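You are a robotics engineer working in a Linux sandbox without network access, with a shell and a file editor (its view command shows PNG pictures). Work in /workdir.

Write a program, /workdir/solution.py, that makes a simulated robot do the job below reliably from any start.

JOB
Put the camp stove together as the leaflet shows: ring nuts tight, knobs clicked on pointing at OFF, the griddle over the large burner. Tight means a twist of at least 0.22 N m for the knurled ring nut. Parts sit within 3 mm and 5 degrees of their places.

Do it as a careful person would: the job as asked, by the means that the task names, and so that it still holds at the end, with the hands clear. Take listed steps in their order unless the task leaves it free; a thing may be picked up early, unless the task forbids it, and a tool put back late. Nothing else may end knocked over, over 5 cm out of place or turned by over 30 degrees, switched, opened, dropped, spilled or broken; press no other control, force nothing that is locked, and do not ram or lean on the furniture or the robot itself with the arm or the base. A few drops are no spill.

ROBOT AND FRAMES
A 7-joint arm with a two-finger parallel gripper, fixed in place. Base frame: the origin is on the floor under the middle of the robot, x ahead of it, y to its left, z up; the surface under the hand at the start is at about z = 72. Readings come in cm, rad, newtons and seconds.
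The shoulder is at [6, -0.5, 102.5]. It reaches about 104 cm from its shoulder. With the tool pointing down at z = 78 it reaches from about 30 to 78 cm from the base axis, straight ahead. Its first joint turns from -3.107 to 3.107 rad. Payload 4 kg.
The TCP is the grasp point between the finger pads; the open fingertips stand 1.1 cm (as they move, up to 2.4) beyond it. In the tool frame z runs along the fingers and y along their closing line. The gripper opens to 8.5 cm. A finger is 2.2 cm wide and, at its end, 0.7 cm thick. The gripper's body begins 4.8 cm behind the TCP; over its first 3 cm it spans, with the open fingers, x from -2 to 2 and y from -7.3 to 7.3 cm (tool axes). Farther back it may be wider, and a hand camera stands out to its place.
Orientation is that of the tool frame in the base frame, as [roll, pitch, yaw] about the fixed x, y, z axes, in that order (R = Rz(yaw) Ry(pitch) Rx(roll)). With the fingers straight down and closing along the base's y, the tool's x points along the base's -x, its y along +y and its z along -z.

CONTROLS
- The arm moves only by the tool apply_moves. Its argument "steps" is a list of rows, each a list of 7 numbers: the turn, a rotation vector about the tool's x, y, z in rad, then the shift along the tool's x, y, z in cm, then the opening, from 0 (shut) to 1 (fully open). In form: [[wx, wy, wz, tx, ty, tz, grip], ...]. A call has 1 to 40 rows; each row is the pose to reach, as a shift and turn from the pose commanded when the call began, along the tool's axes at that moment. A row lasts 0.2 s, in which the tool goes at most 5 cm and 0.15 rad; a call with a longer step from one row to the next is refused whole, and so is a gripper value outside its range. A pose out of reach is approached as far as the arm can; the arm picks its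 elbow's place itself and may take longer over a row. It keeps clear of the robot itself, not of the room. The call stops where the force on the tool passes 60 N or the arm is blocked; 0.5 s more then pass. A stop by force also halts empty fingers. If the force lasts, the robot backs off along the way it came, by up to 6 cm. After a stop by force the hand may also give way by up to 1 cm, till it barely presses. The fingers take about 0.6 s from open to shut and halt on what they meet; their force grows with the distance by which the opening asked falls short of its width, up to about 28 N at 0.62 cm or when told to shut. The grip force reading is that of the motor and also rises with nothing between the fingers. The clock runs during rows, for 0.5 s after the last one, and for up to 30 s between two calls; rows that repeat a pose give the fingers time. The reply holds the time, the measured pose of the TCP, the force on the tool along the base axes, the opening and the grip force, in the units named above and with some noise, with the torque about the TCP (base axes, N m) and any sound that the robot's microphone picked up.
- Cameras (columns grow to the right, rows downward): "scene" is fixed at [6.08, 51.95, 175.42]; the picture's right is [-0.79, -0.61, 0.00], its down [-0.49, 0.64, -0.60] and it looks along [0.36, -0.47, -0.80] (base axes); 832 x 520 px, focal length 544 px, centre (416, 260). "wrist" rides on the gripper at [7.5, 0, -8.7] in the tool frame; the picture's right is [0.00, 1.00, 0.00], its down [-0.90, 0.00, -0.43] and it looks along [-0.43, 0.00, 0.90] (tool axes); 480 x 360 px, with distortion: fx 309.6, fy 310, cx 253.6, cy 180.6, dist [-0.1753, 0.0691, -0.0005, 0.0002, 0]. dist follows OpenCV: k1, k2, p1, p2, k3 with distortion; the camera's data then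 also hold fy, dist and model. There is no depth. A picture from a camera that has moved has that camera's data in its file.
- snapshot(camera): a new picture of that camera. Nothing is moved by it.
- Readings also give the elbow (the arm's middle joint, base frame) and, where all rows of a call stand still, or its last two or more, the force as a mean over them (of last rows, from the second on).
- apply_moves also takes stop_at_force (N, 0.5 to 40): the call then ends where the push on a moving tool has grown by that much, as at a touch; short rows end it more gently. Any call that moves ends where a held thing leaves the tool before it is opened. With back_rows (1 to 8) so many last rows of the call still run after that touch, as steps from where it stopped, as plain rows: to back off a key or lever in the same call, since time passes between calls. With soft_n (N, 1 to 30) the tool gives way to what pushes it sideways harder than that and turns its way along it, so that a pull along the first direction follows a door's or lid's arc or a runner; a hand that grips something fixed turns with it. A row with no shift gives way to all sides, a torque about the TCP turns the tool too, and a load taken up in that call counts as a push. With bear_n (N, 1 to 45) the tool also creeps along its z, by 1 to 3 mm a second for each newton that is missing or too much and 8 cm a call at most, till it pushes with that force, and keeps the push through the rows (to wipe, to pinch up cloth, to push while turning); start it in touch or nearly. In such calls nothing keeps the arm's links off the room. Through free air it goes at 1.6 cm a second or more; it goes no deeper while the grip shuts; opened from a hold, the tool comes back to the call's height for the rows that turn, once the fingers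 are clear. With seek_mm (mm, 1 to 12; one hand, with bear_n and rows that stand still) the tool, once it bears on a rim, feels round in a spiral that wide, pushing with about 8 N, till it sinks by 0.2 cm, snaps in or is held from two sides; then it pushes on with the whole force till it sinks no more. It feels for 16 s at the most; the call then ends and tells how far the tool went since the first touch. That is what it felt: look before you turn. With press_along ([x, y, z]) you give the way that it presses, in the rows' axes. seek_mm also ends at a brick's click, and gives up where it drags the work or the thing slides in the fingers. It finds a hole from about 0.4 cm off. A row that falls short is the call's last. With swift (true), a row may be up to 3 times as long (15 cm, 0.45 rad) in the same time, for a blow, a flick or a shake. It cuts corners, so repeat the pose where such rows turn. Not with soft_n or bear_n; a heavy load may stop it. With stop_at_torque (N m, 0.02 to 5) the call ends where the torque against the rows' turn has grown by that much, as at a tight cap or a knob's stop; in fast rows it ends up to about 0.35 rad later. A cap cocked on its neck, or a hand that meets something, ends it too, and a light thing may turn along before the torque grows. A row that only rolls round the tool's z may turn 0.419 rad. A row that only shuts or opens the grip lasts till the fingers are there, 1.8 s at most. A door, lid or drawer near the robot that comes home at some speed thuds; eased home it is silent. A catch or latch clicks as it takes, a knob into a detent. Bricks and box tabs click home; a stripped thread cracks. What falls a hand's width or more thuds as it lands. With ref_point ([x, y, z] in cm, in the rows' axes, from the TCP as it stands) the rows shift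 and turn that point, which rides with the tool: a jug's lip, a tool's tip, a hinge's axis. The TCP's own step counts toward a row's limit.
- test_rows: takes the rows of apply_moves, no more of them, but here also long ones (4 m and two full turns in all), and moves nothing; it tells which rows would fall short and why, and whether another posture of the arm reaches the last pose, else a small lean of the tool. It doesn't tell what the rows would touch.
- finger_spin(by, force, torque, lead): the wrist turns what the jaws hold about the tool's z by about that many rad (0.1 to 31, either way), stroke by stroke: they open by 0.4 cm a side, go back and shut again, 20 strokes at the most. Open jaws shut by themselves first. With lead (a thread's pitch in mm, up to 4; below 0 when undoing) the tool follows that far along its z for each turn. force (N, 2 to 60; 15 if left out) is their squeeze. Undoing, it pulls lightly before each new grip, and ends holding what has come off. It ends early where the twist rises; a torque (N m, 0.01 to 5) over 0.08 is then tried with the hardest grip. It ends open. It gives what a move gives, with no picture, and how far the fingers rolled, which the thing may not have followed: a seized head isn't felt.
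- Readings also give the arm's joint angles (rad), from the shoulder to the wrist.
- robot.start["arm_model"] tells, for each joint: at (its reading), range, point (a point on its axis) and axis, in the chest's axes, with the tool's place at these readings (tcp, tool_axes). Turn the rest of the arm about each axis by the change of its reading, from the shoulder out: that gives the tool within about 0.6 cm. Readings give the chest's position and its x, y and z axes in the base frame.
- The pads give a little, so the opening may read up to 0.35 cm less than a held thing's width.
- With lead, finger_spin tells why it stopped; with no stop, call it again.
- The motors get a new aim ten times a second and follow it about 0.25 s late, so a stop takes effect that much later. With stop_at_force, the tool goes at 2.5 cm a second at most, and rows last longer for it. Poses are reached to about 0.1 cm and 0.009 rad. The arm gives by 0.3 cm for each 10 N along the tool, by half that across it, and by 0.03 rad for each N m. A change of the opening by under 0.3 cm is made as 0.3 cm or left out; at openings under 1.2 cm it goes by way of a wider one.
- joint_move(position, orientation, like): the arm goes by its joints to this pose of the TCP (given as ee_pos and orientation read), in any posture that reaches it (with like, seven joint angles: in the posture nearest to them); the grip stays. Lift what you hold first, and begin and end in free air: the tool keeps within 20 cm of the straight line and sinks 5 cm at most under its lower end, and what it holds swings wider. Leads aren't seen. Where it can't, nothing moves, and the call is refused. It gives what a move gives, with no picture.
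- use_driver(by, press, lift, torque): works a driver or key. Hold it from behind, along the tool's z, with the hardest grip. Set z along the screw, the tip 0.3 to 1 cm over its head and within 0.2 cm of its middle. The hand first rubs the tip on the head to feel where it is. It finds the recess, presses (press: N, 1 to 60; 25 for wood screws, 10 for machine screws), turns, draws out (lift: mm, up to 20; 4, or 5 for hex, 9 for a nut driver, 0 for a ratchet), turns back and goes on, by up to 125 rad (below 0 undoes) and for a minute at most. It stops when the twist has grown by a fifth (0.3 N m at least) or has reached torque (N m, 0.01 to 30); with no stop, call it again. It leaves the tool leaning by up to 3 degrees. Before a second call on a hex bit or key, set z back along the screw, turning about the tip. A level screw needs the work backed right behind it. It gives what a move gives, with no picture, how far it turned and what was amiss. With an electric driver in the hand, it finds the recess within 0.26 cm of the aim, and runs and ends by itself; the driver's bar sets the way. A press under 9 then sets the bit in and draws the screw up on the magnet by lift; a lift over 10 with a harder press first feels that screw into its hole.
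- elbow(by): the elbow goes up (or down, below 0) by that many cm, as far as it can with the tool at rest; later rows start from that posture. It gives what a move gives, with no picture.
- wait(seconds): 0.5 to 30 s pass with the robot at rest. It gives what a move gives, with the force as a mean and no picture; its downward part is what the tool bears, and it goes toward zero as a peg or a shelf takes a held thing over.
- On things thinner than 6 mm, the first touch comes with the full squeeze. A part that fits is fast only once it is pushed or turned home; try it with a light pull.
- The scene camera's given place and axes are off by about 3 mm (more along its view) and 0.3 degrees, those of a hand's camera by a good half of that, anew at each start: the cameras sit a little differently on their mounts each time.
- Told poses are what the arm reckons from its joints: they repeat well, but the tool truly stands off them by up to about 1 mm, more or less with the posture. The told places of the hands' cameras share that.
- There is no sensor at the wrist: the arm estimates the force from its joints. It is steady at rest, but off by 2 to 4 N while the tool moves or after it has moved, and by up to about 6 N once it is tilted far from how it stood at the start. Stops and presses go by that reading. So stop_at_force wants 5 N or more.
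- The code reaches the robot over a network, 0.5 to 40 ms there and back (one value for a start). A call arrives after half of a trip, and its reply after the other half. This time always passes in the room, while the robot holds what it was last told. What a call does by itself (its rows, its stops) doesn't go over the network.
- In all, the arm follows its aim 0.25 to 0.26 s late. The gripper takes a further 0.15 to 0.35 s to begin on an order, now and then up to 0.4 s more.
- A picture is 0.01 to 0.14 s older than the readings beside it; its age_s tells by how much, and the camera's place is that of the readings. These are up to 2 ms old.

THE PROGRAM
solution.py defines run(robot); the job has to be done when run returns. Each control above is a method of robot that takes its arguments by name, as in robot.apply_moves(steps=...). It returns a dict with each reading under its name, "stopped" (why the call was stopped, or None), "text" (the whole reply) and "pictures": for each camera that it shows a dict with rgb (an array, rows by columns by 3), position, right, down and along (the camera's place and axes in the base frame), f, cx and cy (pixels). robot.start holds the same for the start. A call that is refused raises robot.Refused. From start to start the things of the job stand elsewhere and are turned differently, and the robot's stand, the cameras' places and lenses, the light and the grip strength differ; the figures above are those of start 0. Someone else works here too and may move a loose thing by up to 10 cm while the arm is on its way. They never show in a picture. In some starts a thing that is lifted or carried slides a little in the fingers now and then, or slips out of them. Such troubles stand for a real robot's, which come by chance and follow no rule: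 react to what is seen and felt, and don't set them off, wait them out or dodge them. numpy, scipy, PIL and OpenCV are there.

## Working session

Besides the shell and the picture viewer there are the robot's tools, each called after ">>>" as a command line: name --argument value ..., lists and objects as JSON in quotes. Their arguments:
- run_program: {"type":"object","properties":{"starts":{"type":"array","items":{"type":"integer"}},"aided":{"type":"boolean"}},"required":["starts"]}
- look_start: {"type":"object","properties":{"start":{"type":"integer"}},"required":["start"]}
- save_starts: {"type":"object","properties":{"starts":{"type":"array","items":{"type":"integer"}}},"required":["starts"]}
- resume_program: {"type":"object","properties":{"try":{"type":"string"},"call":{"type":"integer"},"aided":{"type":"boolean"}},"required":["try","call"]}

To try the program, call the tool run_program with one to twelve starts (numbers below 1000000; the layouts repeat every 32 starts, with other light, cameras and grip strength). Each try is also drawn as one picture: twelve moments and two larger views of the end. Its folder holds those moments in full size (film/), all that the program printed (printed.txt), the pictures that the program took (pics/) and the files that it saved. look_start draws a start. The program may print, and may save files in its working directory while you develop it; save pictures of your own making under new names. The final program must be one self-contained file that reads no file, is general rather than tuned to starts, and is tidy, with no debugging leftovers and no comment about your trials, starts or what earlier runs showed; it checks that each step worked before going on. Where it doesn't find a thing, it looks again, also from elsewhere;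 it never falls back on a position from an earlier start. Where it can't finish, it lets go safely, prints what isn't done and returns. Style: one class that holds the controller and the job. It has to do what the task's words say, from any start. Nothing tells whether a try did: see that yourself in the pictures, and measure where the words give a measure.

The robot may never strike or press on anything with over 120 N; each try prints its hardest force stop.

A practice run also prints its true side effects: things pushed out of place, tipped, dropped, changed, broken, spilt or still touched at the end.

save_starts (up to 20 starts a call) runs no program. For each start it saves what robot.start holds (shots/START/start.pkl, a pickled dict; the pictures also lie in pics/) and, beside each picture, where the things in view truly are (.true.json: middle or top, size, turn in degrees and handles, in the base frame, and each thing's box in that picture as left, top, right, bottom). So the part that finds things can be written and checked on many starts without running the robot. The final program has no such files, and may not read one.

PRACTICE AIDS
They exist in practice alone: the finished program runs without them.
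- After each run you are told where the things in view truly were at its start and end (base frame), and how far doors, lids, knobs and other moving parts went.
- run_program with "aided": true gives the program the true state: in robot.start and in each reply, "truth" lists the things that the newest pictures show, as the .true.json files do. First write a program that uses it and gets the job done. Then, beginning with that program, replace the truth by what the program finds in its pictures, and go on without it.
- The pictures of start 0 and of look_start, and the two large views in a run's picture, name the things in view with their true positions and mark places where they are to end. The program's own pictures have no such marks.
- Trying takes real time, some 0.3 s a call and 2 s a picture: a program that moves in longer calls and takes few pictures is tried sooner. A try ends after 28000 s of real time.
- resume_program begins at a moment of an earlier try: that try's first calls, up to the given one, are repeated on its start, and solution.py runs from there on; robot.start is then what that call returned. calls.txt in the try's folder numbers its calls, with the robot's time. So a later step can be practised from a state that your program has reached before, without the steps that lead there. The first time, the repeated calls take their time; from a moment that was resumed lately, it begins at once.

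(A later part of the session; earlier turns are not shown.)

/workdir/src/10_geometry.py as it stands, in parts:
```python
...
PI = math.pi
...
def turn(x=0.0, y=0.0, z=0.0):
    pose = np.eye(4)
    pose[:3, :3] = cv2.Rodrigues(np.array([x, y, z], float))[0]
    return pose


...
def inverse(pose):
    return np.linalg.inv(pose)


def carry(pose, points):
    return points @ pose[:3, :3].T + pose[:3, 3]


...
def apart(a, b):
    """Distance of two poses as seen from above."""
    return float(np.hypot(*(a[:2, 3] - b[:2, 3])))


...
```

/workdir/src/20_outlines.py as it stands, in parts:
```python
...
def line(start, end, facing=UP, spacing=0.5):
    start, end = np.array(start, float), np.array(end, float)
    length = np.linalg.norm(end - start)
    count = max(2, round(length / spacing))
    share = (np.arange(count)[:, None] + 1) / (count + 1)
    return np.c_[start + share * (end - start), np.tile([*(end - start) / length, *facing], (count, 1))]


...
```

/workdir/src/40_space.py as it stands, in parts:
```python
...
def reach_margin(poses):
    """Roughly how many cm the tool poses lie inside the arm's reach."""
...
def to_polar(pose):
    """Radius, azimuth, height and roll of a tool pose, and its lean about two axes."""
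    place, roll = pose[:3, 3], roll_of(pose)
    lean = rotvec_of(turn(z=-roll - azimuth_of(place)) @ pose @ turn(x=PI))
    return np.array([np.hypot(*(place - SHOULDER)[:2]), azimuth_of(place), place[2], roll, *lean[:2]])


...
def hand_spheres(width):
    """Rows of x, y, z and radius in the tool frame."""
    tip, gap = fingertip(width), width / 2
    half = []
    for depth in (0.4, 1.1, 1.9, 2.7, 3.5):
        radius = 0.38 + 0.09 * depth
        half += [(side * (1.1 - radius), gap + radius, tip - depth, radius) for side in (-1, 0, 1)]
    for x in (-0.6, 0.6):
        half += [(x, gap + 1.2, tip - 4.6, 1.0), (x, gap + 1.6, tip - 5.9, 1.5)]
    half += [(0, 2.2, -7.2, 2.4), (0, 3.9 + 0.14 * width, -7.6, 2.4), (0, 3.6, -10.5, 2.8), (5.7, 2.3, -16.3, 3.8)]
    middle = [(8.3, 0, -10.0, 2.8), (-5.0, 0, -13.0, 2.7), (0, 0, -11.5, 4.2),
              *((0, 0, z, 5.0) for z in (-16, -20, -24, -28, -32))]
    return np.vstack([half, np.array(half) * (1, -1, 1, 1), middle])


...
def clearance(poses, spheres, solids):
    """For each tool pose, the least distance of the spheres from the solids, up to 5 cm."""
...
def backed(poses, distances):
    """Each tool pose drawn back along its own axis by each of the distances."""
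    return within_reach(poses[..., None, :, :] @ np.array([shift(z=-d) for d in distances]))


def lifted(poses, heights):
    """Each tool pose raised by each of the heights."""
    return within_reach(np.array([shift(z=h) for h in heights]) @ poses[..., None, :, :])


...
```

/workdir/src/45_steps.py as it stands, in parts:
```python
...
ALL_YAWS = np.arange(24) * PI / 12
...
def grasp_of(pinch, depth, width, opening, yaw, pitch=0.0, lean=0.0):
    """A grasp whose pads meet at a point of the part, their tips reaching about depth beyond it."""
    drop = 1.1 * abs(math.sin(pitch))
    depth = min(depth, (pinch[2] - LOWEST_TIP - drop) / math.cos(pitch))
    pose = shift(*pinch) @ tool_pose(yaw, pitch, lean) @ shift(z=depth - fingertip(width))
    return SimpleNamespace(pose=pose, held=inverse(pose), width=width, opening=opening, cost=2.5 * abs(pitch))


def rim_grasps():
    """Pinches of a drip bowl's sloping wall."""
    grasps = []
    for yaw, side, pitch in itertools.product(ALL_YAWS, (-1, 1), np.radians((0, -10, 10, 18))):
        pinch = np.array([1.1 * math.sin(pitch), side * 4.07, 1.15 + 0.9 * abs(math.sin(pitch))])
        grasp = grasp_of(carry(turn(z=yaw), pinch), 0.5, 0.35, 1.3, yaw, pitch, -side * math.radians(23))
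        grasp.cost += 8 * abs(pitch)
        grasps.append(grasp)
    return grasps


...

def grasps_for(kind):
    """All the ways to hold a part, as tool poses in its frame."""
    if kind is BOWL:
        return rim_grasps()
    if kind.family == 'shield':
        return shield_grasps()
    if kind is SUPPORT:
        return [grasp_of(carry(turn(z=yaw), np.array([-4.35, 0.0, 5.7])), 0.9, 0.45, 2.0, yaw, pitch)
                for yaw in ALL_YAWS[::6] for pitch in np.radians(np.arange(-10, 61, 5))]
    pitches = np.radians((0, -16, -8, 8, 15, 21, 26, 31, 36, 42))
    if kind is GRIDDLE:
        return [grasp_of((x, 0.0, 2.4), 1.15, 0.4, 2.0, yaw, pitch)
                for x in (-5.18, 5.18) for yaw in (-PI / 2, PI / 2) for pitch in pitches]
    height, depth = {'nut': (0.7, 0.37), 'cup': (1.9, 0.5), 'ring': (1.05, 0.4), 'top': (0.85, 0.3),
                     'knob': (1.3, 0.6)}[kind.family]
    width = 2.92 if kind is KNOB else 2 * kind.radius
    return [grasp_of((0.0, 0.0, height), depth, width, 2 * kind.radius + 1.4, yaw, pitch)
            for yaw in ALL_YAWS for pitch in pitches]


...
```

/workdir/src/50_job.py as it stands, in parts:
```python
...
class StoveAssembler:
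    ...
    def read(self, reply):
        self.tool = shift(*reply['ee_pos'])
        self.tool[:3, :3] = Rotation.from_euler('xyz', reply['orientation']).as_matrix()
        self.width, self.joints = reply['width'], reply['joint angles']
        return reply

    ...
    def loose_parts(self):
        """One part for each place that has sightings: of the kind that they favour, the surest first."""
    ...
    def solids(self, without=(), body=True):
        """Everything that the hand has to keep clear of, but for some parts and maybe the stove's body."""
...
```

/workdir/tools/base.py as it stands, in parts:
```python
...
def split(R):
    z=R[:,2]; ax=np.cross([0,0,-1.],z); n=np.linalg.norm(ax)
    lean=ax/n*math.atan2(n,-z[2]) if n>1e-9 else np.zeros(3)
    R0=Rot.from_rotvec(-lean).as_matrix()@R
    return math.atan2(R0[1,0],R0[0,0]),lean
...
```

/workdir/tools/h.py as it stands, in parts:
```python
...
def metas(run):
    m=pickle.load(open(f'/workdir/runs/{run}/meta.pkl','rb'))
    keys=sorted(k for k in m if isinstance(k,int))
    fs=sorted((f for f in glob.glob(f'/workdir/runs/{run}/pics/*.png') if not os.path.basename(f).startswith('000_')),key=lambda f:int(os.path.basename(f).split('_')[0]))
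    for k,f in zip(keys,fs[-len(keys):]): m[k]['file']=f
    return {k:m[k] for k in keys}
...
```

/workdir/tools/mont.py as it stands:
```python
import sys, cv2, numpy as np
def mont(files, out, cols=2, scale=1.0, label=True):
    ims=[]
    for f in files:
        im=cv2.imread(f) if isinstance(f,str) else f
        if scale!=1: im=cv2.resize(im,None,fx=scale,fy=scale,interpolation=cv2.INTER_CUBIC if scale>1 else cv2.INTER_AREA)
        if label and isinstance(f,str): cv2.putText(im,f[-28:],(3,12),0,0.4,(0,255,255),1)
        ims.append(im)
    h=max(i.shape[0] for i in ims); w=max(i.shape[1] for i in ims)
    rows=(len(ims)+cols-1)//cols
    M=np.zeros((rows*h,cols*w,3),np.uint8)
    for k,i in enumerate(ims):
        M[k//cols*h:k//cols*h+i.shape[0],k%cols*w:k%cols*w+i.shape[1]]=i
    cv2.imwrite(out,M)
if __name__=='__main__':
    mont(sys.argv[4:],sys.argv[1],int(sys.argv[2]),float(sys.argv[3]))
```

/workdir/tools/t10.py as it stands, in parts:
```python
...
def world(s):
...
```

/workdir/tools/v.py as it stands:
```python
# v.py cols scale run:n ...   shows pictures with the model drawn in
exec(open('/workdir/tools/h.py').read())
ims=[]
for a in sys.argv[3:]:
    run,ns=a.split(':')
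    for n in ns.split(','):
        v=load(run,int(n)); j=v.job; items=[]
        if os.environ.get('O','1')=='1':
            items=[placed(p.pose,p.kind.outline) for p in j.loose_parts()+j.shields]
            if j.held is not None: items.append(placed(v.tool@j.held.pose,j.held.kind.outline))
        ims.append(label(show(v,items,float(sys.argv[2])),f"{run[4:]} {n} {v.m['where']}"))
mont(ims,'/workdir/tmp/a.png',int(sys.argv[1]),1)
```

```bash
cd /workdir && cat > tools/t11.py <<'EOF'
exec(open('tools/t10.py').read().split("if __name__")[0])
s=int(sys.argv[1]); j=world(s); xy=np.array([float(sys.argv[2]),float(sys.argv[3])])
p=min(j.loose_parts(),key=lambda p:np.hypot(*(p.pose[:2,3]-xy)))
G=grasps_for(p.kind); P=p.pose@np.array([g.pose for g in G]); mg=reach_margin(P); H=hand_spheres(G[0].opening); S=j.solids([p])
out=[]
for g,q,m in zip(G,P,mg):
    if m<0: continue
    ways=np.concatenate([backed(q,(0,1.5,3.5,6,9)),lifted(q,(3,7,11))])
    room=clearance(ways,H,S); w=room.argmin()
    k=int(np.argmin([clearance(ways[w],H[i:i+1],S) for i in range(len(H))]))
    out.append((room.min(),m,to_polar(q),room,H[k]))
for o in sorted(out,key=lambda o:-o[0])[:6]: print('room %.2f margin %.1f roll %.2f'%(o[0],o[1],o[2][3]),np.degrees(o[2][4:]).round(),o[3].round(1),o[4])
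print([ (q.kind.name,(inverse(p.pose)@q.pose)[:2,3]) for q in j.loose_parts() if apart(q.pose,p.pose)<18])
EOF
python3 tools/t11.py 8 60 58.7; python3 tools/t11.py 11 0 80; python3 tools/t11.py 19 88 13.7;  python3 tools/t11.py 4 56.9 67.3; python3 tools/v.py 2 1.5 010_start19:$(python3 -c "
exec(open('tools/h.py').read())
print(','.join(str(k) for k,m in metas('010_start19').items() if 'furn' in m['where']))")
```

```text
room 0.24 margin 3.9 roll -0.41 [ 23. -10.] [0.2 1.2 1.7 2.2 2.3 2.1 3.9 5. ] [ -5.    0.  -13.    2.7]
room 0.24 margin 0.7 roll 0.20 [-23. -10.] [0.2 1.5 1.8 2.  2.8 2.6 4.3 5. ] [ -5.    0.  -13.    2.7]
room -0.41 margin 3.0 roll -0.71 [23.  0.] [-0.4 -0.1 -0.1  1.3  1.7  0.3  2.7  5. ] [  0.    3.6 -10.5   2.8]
room -0.51 margin 4.6 roll 0.17 [-22. -18.] [-0.5  0.2  0.6  0.7  1.5  1.6  3.7  5. ] [ -5.    0.  -13.    2.7]
room -0.53 margin 7.6 roll -0.38 [ 22. -18.] [-0.5 -0.   0.4  1.   1.   1.3  3.2  5. ] [  0.    0.  -11.5   4.2]
room -0.70 margin 0.1 roll -0.10 [-22. -18.] [-0.7  0.5  2.3  3.4  3.9  2.3  5.   5. ] [ -5.    0.  -13.    2.7]
[('drip bowl', array([-0.,  0.])), ('pan support', array([-9.7 , 14.71]))]
room 5.00 margin 6.5 roll 0.33 [-0.  0.] [5. 5. 5. 5. 5. 5. 5. 5.] [-0.68  3.82  1.27  0.42]
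room 5.00 margin 2.2 roll 0.33 [-0.  8.] [5. 5. 5. 5. 5. 5. 5. 5.] [-0.68  3.82  1.27  0.42]
room 5.00 margin 6.5 roll 0.59 [-0.  0.] [5. 5. 5. 5. 5. 5. 5. 5.] [-0.68  3.82  1.27  0.42]
room 5.00 margin 2.7 roll 0.59 [-0.  8.] [5. 5. 5. 5. 5. 5. 5. 5.] [-0.68  3.82  1.27  0.42]
room 5.00 margin 10.2 roll 0.59 [-0. -8.] [5. 5. 5. 5. 5. 5. 5. 5.] [-0.68  3.82  1.27  0.42]
room 5.00 margin 13.4 roll 0.59 [ -0. -15.] [5. 5. 5. 5. 5. 5. 5. 5.] [-0.68  3.82  1.27  0.42]
[('large burner top', array([0., 0.])), ('griddle', array([  3.91, -12.43]))]
room 1.18 margin 0.1 roll 0.37 [-23. -10.] [1.2 2.2 2.8 2.9 3.8 3.2 3.9 5. ] [ -5.    0.  -13.    2.7]
room 0.17 margin 1.8 roll -0.50 [ 23. -10.] [0.2 0.2 0.3 1.  1.8 1.4 3.3 5. ] [  0.    3.6 -10.5   2.8]
room -0.54 margin 3.9 roll 0.35 [-22. -18.] [-0.5  0.6  1.3  1.5  2.3  2.2  3.8  5. ] [ -5.    0.  -13.    2.7]
room -0.62 margin 3.5 roll 0.64 [-23. -10.] [-0.6  0.4  1.4  1.7  2.1  1.2  2.1  4.6] [  0.    0.  -11.5   4.2]
room -0.76 margin 1.8 roll -0.20 [ 22. -18.] [-0.8  0.6  1.9  2.   2.6  2.2  4.7  5. ] [ -5.    0.  -13.    2.7]
room -0.82 margin 1.0 roll -1.85 [ 22. -18.] [-0.8 -0.7 -0.6  0.3  1.  -0.7  0.5  3.7] [ 0.   2.2 -7.2  2.4]
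[('drip bowl', array([0., 0.]))]
room 0.18 margin 1.2 roll 0.81 [ -0. -30.] [0.2 0.4 0.7 2.  2.4 1.5 4.5 5. ] [ 0.   -4.18 -7.6   2.4 ]
room -0.25 margin 2.5 roll 0.81 [ -0. -35.] [-0.3  0.2  0.1  1.5  1.8  1.1  4.3  5. ] [ 0.   -4.18 -7.6   2.4 ]
room -0.50 margin 0.6 roll -0.85 [ -0. -30.] [-0.  -0.5  0.2  1.   1.5  0.8  3.9  5. ] [-0.6  2.6 -3.5  1.5]
room -0.72 margin 3.7 roll 0.82 [ -0. -40.] [-0.7 -0.1 -0.5  0.8  1.3  0.8  4.   5. ] [ 0.   -4.18 -7.6   2.4 ]
room -0.86 margin 1.9 roll -0.85 [ -0. -35.] [-0.6 -0.9 -0.4  0.5  0.9  0.5  3.8  5. ] [-0.6  2.6 -3.5  1.5]
room -1.19 margin 3.1 roll -0.85 [ -0. -40.] [-1.  -1.2 -0.8 -0.1  0.4  0.1  3.6  5. ] [-0.6  2.6 -3.5  1.5]
[('pan support', array([0., 0.])), ('pan support', array([-14.75,  -6.85]))]
```

View /workdir/tmp/a.png

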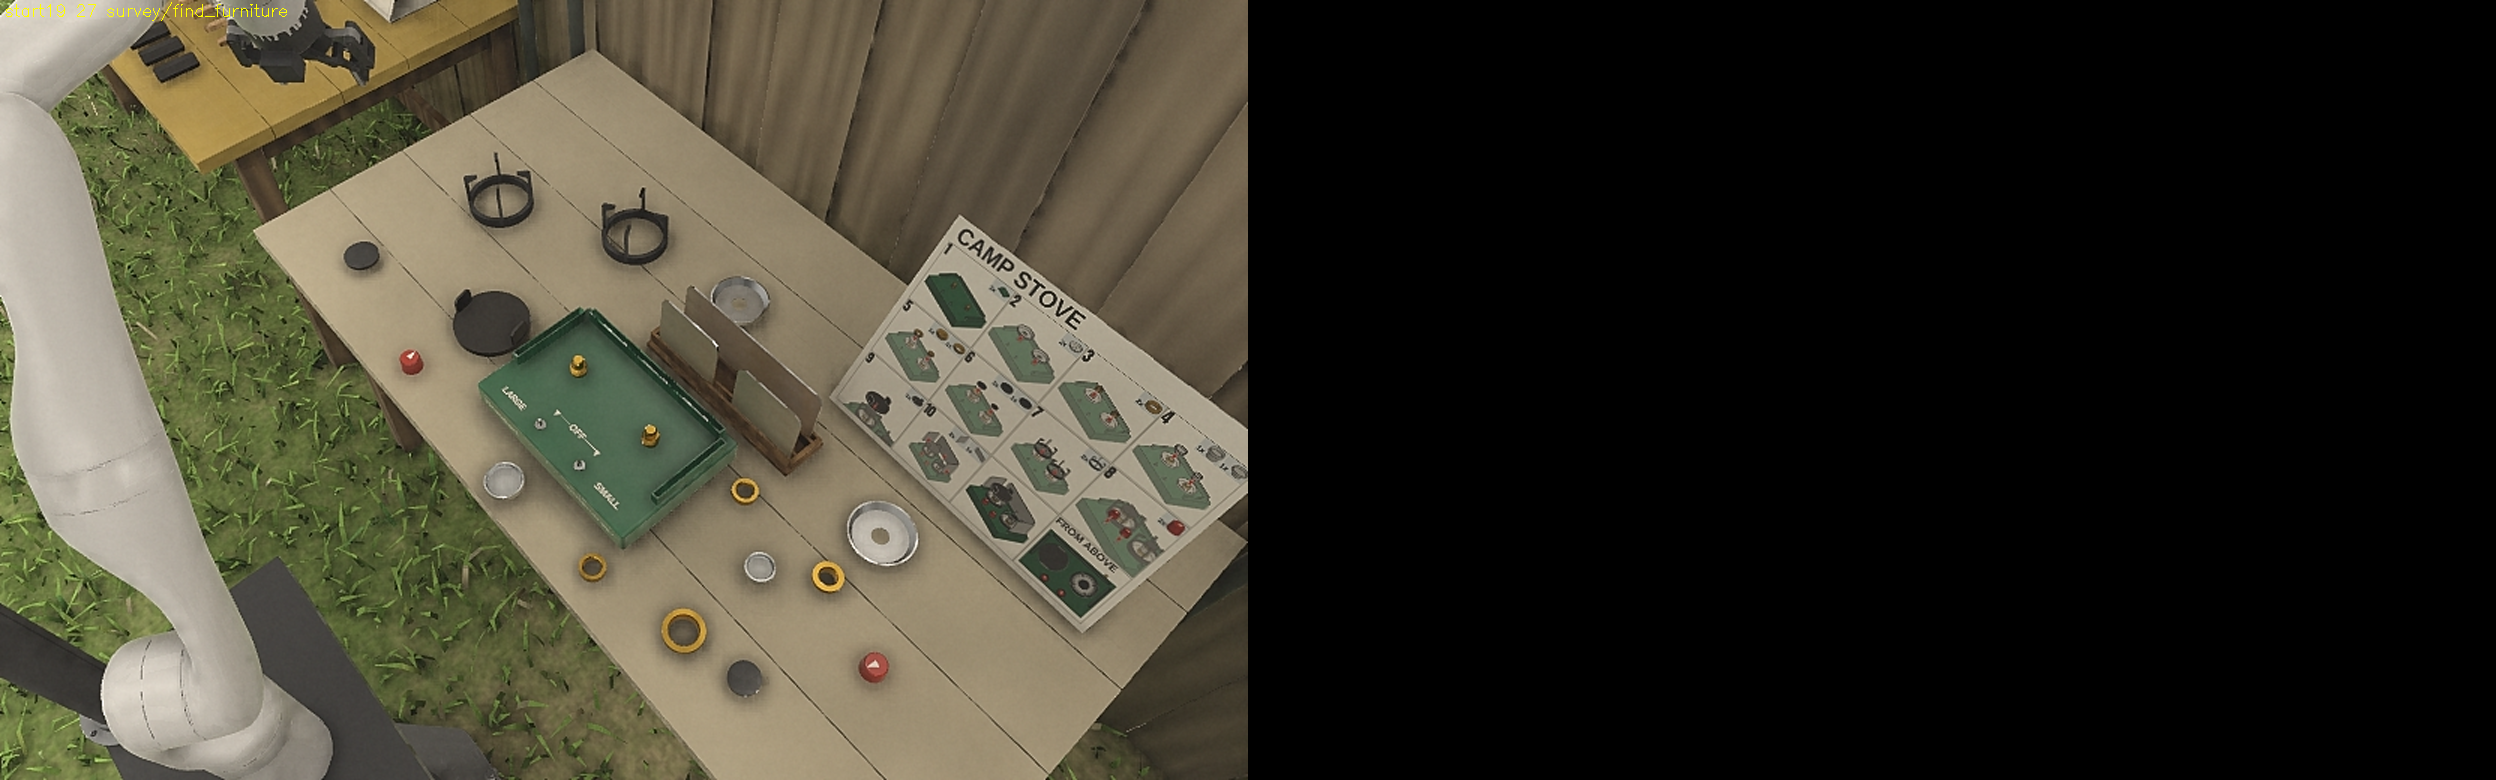

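```bash
cd /workdir && cat tools/handbox.py | head -40; python3 - <<'EOF'
p='/workdir/src/40_space.py'; s=open(p).read()
a=s.index("    for x in (-0.6, 0.6):\n        half +="); b=s.index("    return np.vstack([half,")
s=s[:a]+'''    fold = 0.8 - 0.094 * width
    for x in (-0.6, 0.6):
        half += [(x, gap + 1.2, tip - 4.6, 1.0), (x, gap + 1.7, tip - 5.9, 1.4), (x, 1.6, -6.4, 1.5)]
    half += [(0, 2.7 + 3.15 * math.cos(fold), -9.2 + 3.15 * math.sin(fold), 1.6), (0, 3.6, -6.4, 1.9),
             (0, 2.4, -8.6, 2.4), (0, 1.1, -11.0, 3.5), (5.7, 2.3, -16.3, 3.8),
             (-4.9, 0.8, -12.1, 1.6), (-4.9, 0.8, -13.9, 1.6)]
    middle = [(8.3, 0, -10.0, 2.8), (0, 0, -14.0, 4.2), *((0, 0, z, 4.9) for z in (-18, -21.5, -25, -28.5, -32))]
'''+s[b:]
open(p,'w').write(s)
p='/workdir/src/45_steps.py'; s=open(p).read()
s=s.replace('''itertools.product(ALL_YAWS, (-1, 1), np.radians((0, -10, 10, 18))):
        pinch = np.array([1.1 * math.sin(pitch), side * 4.07, 1.15 + 0.9 * abs(math.sin(pitch))])
        grasp = grasp_of(carry(turn(z=yaw), pinch), 0.5, 0.35, 1.3, yaw, pitch, -side * math.radians(23))
''','''itertools.product(np.arange(48) * PI / 24, (-1, 1), np.radians((0, -6, 6, 10, 14, 18))):
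        pinch = np.array([1.1 * math.sin(pitch), side * 4.04, 1.02 + abs(math.sin(pitch))])
        grasp = grasp_of(carry(turn(z=yaw), pinch), 0.5, 0.35, 1.3, yaw, pitch, -side * math.radians(21.5))
''')
s=s.replace('''def grasps_for(kind):''','''def prong_grasps():
    """Pinches of a pan support's prong; pads that close on it askew turn the support into line."""
    grasps = []
    for yaw, skew, pitch in itertools.product(ALL_YAWS[::6], np.radians((0, -10, 10, -20, 20)),
                                              np.radians(np.arange(-8, 57, 4))):
        pinch = carry(turn(z=yaw), np.array([-4.35, 0.0, 5.7]))
        grasp = grasp_of(pinch, 0.9, 0.45, 2.4, yaw + skew, pitch)
        grasp.held = grasp_of(pinch, 0.9, 0.45, 2.4, yaw, pitch).held
        grasp.cost += 5 * abs(skew)
        grasps.append(grasp)
    return grasps


@functools.cache
def grasps_for(kind):''')
a=s.index("        return [grasp_of(carry(turn(z=yaw), np.array([-4.35"); b=s.index("    pitches = np.radians((0, -16")
s=s[:a]+"        return prong_grasps()\n"+s[b:]
s=s.replace('''@functools.cache
def grasps_for''','def grasps_for')
open(p,'w').write(s)
EOF
python3 tools/t10.py;  python3 tools/t11.py 8 60 58.7 | head -3;  python3 tools/t11.py 19 88 13.7 | head -3;  python3 tools/t11.py 4 56.9 67.3 | head -3
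```

```text
import sys; sys.path.insert(0,'tools')
from geo import *
from mont import mont
ims=[]
def box(x0,x1,y0,y1,z0,z1):
    c=[(x,y,z) for x in (x0,x1) for y in (y0,y1) for z in (z0,z1)]
    return [seg(a,b,25,0)[0] for i,a in enumerate(c) for b in c[i+1:] if sum(u!=w for u,w in zip(a,b))==1]
for s in (0,2,4,7,13,15,17,27):
    st=pickle.load(open(f'shots/{s}/start.pkl','rb'))
    v=V(dict(pic=st['pictures']['scene']))
    p=np.array(st['ee_pos']);R=Rot.from_euler('xyz',st['orientation']).as_matrix()
    cur=box(-2,2,-7.3,7.3,-7.8,-4.8)+box(5.5,9.5,-5,5,-12.5,-7.5)+[ring((0,0,z),4.7,50)[0] for z in (-14,-20)]
    cur=[c@R.T+p for c in cur]
    u=v.proj(p+R@[2,0,-8]).astype(int)
    im=draw(v,cur,3); im=cv2.copyMakeBorder(im,300,300,300,300,0)
    ims.append(im[u[1]*3+60:u[1]*3+540,u[0]*3+60:u[0]*3+540])
mont(ims,'tmp/a.png',4)
4 pan support r81 roll 0.5 [ -0. -20.] cost grasp 2.6 pick 0.8 place 0.0
4 pan support r87 roll -0.4 [ -0. -36.] cost grasp 1.6 pick 0.1 place 0.0
4 long wind shield r74 roll 1.5 [-6.  0.] cost grasp 1.6 pick 0.5 place 0.1
19 drip bowl r80 roll 0.5 [-21. -10.] cost grasp 1.8 pick 1.4 place 0.0
25 long wind shield r74 roll -1.4 [ 6. -0.] cost grasp 1.6 pick 0.5 place 0.1
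room 1.26 margin 0.0 roll -0.73 [21.  6.] [1.4 1.4 1.5 2.1 2.8 1.3 2.9 4.8] [ 0.    5.15 -7.22  1.6 ]
room 1.21 margin 0.8 roll -0.58 [22. -0.] [1.2 1.9 2.1 2.5 2.9 2.4 3.7 5. ] [ -4.9   0.8 -12.1   1.6]
room 0.69 margin 1.7 roll -0.42 [21. -6.] [0.7 2.  2.5 2.9 3.1 3.  4.4 5. ] [ -4.9   0.8 -12.1   1.6]
room 1.05 margin 1.9 roll 0.22 [-21. -18.] [1.  1.8 2.3 2.3 3.1 3.1 4.9 5. ] [ -4.9   0.8 -12.1   1.6]
room 0.86 margin 1.8 roll 0.36 [-21. -14.] [0.9 1.6 2.1 2.4 3.  3.  4.  5. ] [ -4.9   0.8 -12.1   1.6]
room 0.79 margin 1.6 roll 0.51 [-21. -10.] [0.8 1.5 2.1 2.5 2.9 2.4 3.2 5. ] [  0.    1.1 -11.    3.5]
room 1.09 margin 0.5 roll 0.46 [ -0. -20.] [1.1 1.1 1.7 2.6 3.1 2.2 4.3 5. ] [-0.6  -2.9  -3.52  1.4 ]
room 0.71 margin 0.3 roll -0.49 [ -0. -20.] [0.9 0.7 1.3 2.  2.6 1.9 3.7 5. ] [-0.6   2.9  -3.52  1.4 ]
room 0.65 margin 2.4 roll 0.46 [ -0. -24.] [0.6 0.7 1.2 2.1 2.5 1.9 4.6 5. ] [ 0.  -3.6 -6.4  1.9]
```

```bash
cd /workdir; ls; ls src tools; wc -l src/*.py tools/*.py; cat src/10_geometry.py src/20_outlines.py | cut -c1-220
```

```text
pics
runs
shots
solution.py
src
start0
tmp
tools
src:
10_geometry.py
20_outlines.py
25_hand.py
30_vision.py
35_fixtures.py
40_space.py
45_steps.py
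50_job.py

tools:
base.py
build.py
cal1.py
dbg.py
ex1.py
ex2.py
ex3.py
ex4.py
ex5.py
ex6.py
geo.py
h.py
handbox.py
lay.py
meas1.py
meas2.py
meas3.py
mont.py
t1.py
t10.py
t11.py
t2.py
t3.py
t4.py
t5.py
t6.py
t7.py
t8.py
t9.py
v.py
    79 src/10_geometry.py
   128 src/20_outlines.py
    24 src/25_hand.py
   225 src/30_vision.py
    83 src/35_fixtures.py
   200 src/40_space.py
    94 src/45_steps.py
   459 src/50_job.py
    84 tools/base.py
    12 tools/build.py
    43 tools/cal1.py
    99 tools/dbg.py
    13 tools/ex1.py
    29 tools/ex2.py
    42 tools/ex3.py
    44 tools/ex4.py
    35 tools/ex5.py
    32 tools/ex6.py
    82 tools/geo.py
    48 tools/h.py
    17 tools/handbox.py
    20 tools/lay.py
    40 tools/meas1.py
    19 tools/meas2.py
    15 tools/meas3.py
    16 tools/mont.py
     3 tools/t1.py
    31 tools/t10.py
    13 tools/t11.py
    29 tools/t2.py
    12 tools/t3.py
    17 tools/t4.py
    29 tools/t5.py
    15 tools/t6.py
    17 tools/t7.py
     9 tools/t8.py
    32 tools/t9.py
    12 tools/v.py
  2201 total
"""Assembles the camp stove in the order of its leaflet.

Lengths are in cm and angles in rad. Poses are 4 x 4 matrices; a part's origin is the middle of its
underside. The stove's origin is the middle of its deck, x toward the small burner, y to the back.
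"""
import itertools
import math
from types import SimpleNamespace

import cv2
import numpy as np
from scipy import ndimage
from scipy.spatial.transform import Rotation

PI = math.pi
UP = np.array([0.0, 0.0, 1.0])
TABLE_Z = 72.0


# ------------------------------------------------------------------ poses

def shift(x=0.0, y=0.0, z=0.0):
    pose = np.eye(4)
    pose[:3, 3] = x, y, z
    return pose


def turn(x=0.0, y=0.0, z=0.0):
    pose = np.eye(4)
    pose[:3, :3] = cv2.Rodrigues(np.array([x, y, z], float))[0]
    return pose


def nudge(step):
    return shift(*step[:3]) @ turn(*step[3:])


def standing(x, y, z, yaw=0.0):
    return shift(x, y, z) @ turn(z=yaw)


def inverse(pose):
    return np.linalg.inv(pose)


def carry(pose, points):
    return points @ pose[:3, :3].T + pose[:3, 3]


def wrap(angle, period=2 * PI):
    return (angle + period / 2) % period - period / 2


def yaw_of(pose):
    return math.atan2(pose[1, 0] - pose[0, 1], pose[0, 0] + pose[1, 1])


def tilt_of(pose):
    return math.acos(min(1.0, pose[2, 2]))


def rotvec_of(pose):
    return Rotation.from_matrix(pose[:3, :3]).as_rotvec()


def apart(a, b):
    """Distance of two poses as seen from above."""
    return float(np.hypot(*(a[:2, 3] - b[:2, 3])))


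def alike(a, b, distance, angle):
    change = inverse(a) @ b
    return np.linalg.norm(change[:3, 3]) < distance and np.linalg.norm(rotvec_of(change)) < angle


def corners(x0, x1, y0, y1, z0, z1):
    return np.array([(x, y, z) for x in (x0, x1) for y in (y0, y1) for z in (z0, z1)], float)


# ------------------------------------------------------------------ outlines
# An outline has one row for each edge point: its place, the edge's direction, and a direction
# that must face the camera for the point to be seen.

def circle(radius, z, side='all', at=(0.0, 0.0)):
    """A level circle, seen all round or only on its 'near' or its 'far' side."""
    count = int(np.clip(18 * radius, 16, 64))
    angle = np.arange(count) * 2 * PI / count
    out = np.c_[np.cos(angle), np.sin(angle), np.zeros(count)]
    facing = {'all': 0 * out + UP, 'near': out, 'far': -out}[side]
    return np.c_[out * radius + (*at, z), np.cross(UP, out), facing]


def line(start, end, facing=UP, spacing=0.5):
    start, end = np.array(start, float), np.array(end, float)
    length = np.linalg.norm(end - start)
    count = max(2, round(length / spacing))
    share = (np.arange(count)[:, None] + 1) / (count + 1)
    return np.c_[start + share * (end - start), np.tile([*(end - start) / length, *facing], (count, 1))]


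def polygon(points, spacing=0.5):
    return np.vstack([line(a, b, UP, spacing) for a, b in zip(points, points[1:] + points[:1])])


def rectangle(x0, x1, y0, y1, z, spacing=0.5):
    return polygon([(x0, y0, z), (x1, y0, z), (x1, y1, z), (x0, y1, z)], spacing)


def block_outline(half_x, half_y, bottom, top, spacing):
    """The silhouette of a block: top edges on the far sides, bottom edges on the near ones."""
    edges = []
    for out, reach, half in (((1, 0), half_x, half_y), ((-1, 0), half_x, half_y),
                             ((0, 1), half_y, half_x), ((0, -1), half_y, half_x)):
        out = np.array([*out, 0.0])
        along = np.cross(UP, out) * half
        for z, facing in ((top, -out), (bottom, out)):
            middle = out * reach + UP * z
            edges.append(line(middle - along, middle + along, facing, spacing))
    return np.vstack(edges)


def placed(pose, outline):
    axes = pose[:3, :3].T
    return np.c_[carry(pose, outline[:, :3]), outline[:, 3:6] @ axes, outline[:, 6:] @ axes]


def repeated(outline, times):
    return np.vstack([placed(turn(z=2 * PI * k / times), outline) for k in range(times)])


def shield_outline(length):
    half, corner = length / 2, 1.2
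    edges = [line((corner - half, y, 10), (half - corner, y, 10)) for y in (-0.11, 0.11)]
    for x in (-half, half):
        for side in (-1, 1):
            y = 0.11 * side
            edges.append(line((x, y, 2.5), (x, y, 10 - corner), (0, -side, 0)))
    return np.vstack(edges)


def kind_of(name, colour, radius, height, circles, patch, marks=None, symmetry=0):
    """Describes a round part.

    patch is the inner radius and the height of its coloured face; marks show its yaw, and repeat
    symmetry times in a turn.
    """
    rounds = np.vstack([circle(*c) for c in circles])
    marks = None if marks is None else repeated(marks, symmetry)
    return SimpleNamespace(
        name=name, family=name.split()[-1], colour=colour, radius=radius, height=height,
        patch=patch, face=circle((radius + patch[0]) / 2, patch[1])[:, :3], rounds=rounds,
        marks=marks, symmetry=symmetry, outline=rounds if marks is None else np.vstack([rounds, marks]))


def cup_kind(size, r):
    return kind_of(f'{size} burner cup', 'silver', r, 2.5,
                   [(r, 2.5), (r - 0.25, 2.5), (r - 0.43, 1.7, 'far')], (0.0, 2.3))


def ring_kind(size, r):
    return kind_of(f'{size} flame ring', 'brass', r, 1.5,
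                   [(r, 1.5), (r - 0.66, 1.5), (r, 0.6, 'near')], (r - 0.7, 1.3))


def top_kind(size, r):
    return kind_of(f'{size} burner top', 'dark', r, 1.3, [(r, 1.17, 'far'), (r, 0.5, 'near')], (0.0, 0.9))


def shield_kind(size, length):
    return SimpleNamespace(name=f'{size} wind shield', family='shield', radius=length / 2, height=10.0,
                           symmetry=2, outline=shield_outline(length))


BOWL = kind_of('drip bowl', 'silver', 4.4, 1.4, [(4.4, 1.4), (4.13, 1.4), (1.16, 0.28)], (1.2, 1.0))
NUT = kind_of('ring nut', 'brass', 1.7, 1.1, [(1.7, 1.1), (1.27, 1.1), (1.7, 0.0, 'near')], (1.05, 0.9))
CUPS = cup_kind('large', 2.6), cup_kind('small', 1.9)
RINGS = ring_kind('large', 2.6), ring_kind('small', 1.9)
TOPS = top_kind('large', 2.7), top_kind('small', 2.0)
SUPPORT = kind_of('pan support', 'dark', 5.2, 6.6,
                  [(5.2, 1.55, 'far'), (4.47, 1.55, 'near'), (5.2, 0.0, 'near'), (4.47, 0.0, 'far')],
                  (4.4, 0.8), rectangle(3.1, 5.15, -0.225, 0.225, 6.6, 0.25), 4)
KNOB = kind_of('knob', 'red', 1.6, 2.17, [(1.39, 2.04, 'far'), (1.6, 0.0, 'near')], (0.4, 1.1),
               polygon([(1.2, 0, 2.17), (-0.12, 0.4, 2.17), (-0.12, -0.4, 2.17)], 0.15), 1)
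GRIDDLE = kind_of('griddle', 'dark', 5.7, 3.6, [(5.7, 1.0, 'far'), (5.7, 0.0, 'near')], (0.0, 0.5),
                  rectangle(4.98, 5.38, -1.1, 1.1, 3.6, 0.2), 2)
SHORT_SHIELD, LONG_SHIELD = shield_kind('short', 11.0), shield_kind('long', 25.0)
CONTRASTS = {'brass': (1, 0, -1), 'red': (1, -1, 0), 'silver': (-1, 0, 1), 'dark': (-0.5, -0.5, 0)}
ROUND_KINDS = [BOWL, NUT, *CUPS, *RINGS, *TOPS, SUPPORT, KNOB, GRIDDLE]

DECK_Z = TABLE_Z + 5.0
POSTS = (-7.2, 1.5), (7.2, 1.5)
SPINDLES = (-4.0, -7.7), (4.0, -7.7)
STOVE_BODY = block_outline(14.95, 9.95, -4.9, -0.1, 1.0)
STOVE_POSTS = np.vstack([circle(0.6, 2.9, at=at) for at in POSTS])
STOVE_WASHERS = np.vstack([circle(0.7, 0.3, at=at) for at in SPINDLES])
STOVE_ARROWS = np.vstack([polygon([(x, -5.5, 0), (x + 0.35, -4.54, 0), (x - 0.35, -4.54, 0)], 0.2)
                          for x, _ in SPINDLES])

RACK_BLOCK = block_outline(14.1, 3.6, 0.0, 2.2, 1.0)
RACK_SLOTS = ((SHORT_SHIELD, shift(-7.35, -2.0, 1.0)), (SHORT_SHIELD, shift(7.35, -2.0, 1.0)),
              (LONG_SHIELD, shift(0.0, 2.2, 1.0)))
FULL_RACK = np.vstack([RACK_BLOCK, *(placed(slot, kind.outline) for kind, slot in RACK_SLOTS)])

LEAFLET_BOARD = shift(z=0.2) @ turn(x=math.radians(60.5))
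LEAFLET = placed(LEAFLET_BOARD, rectangle(-20.8, 20.8, 0.0, 30.3, 0.0, 1.0))
```

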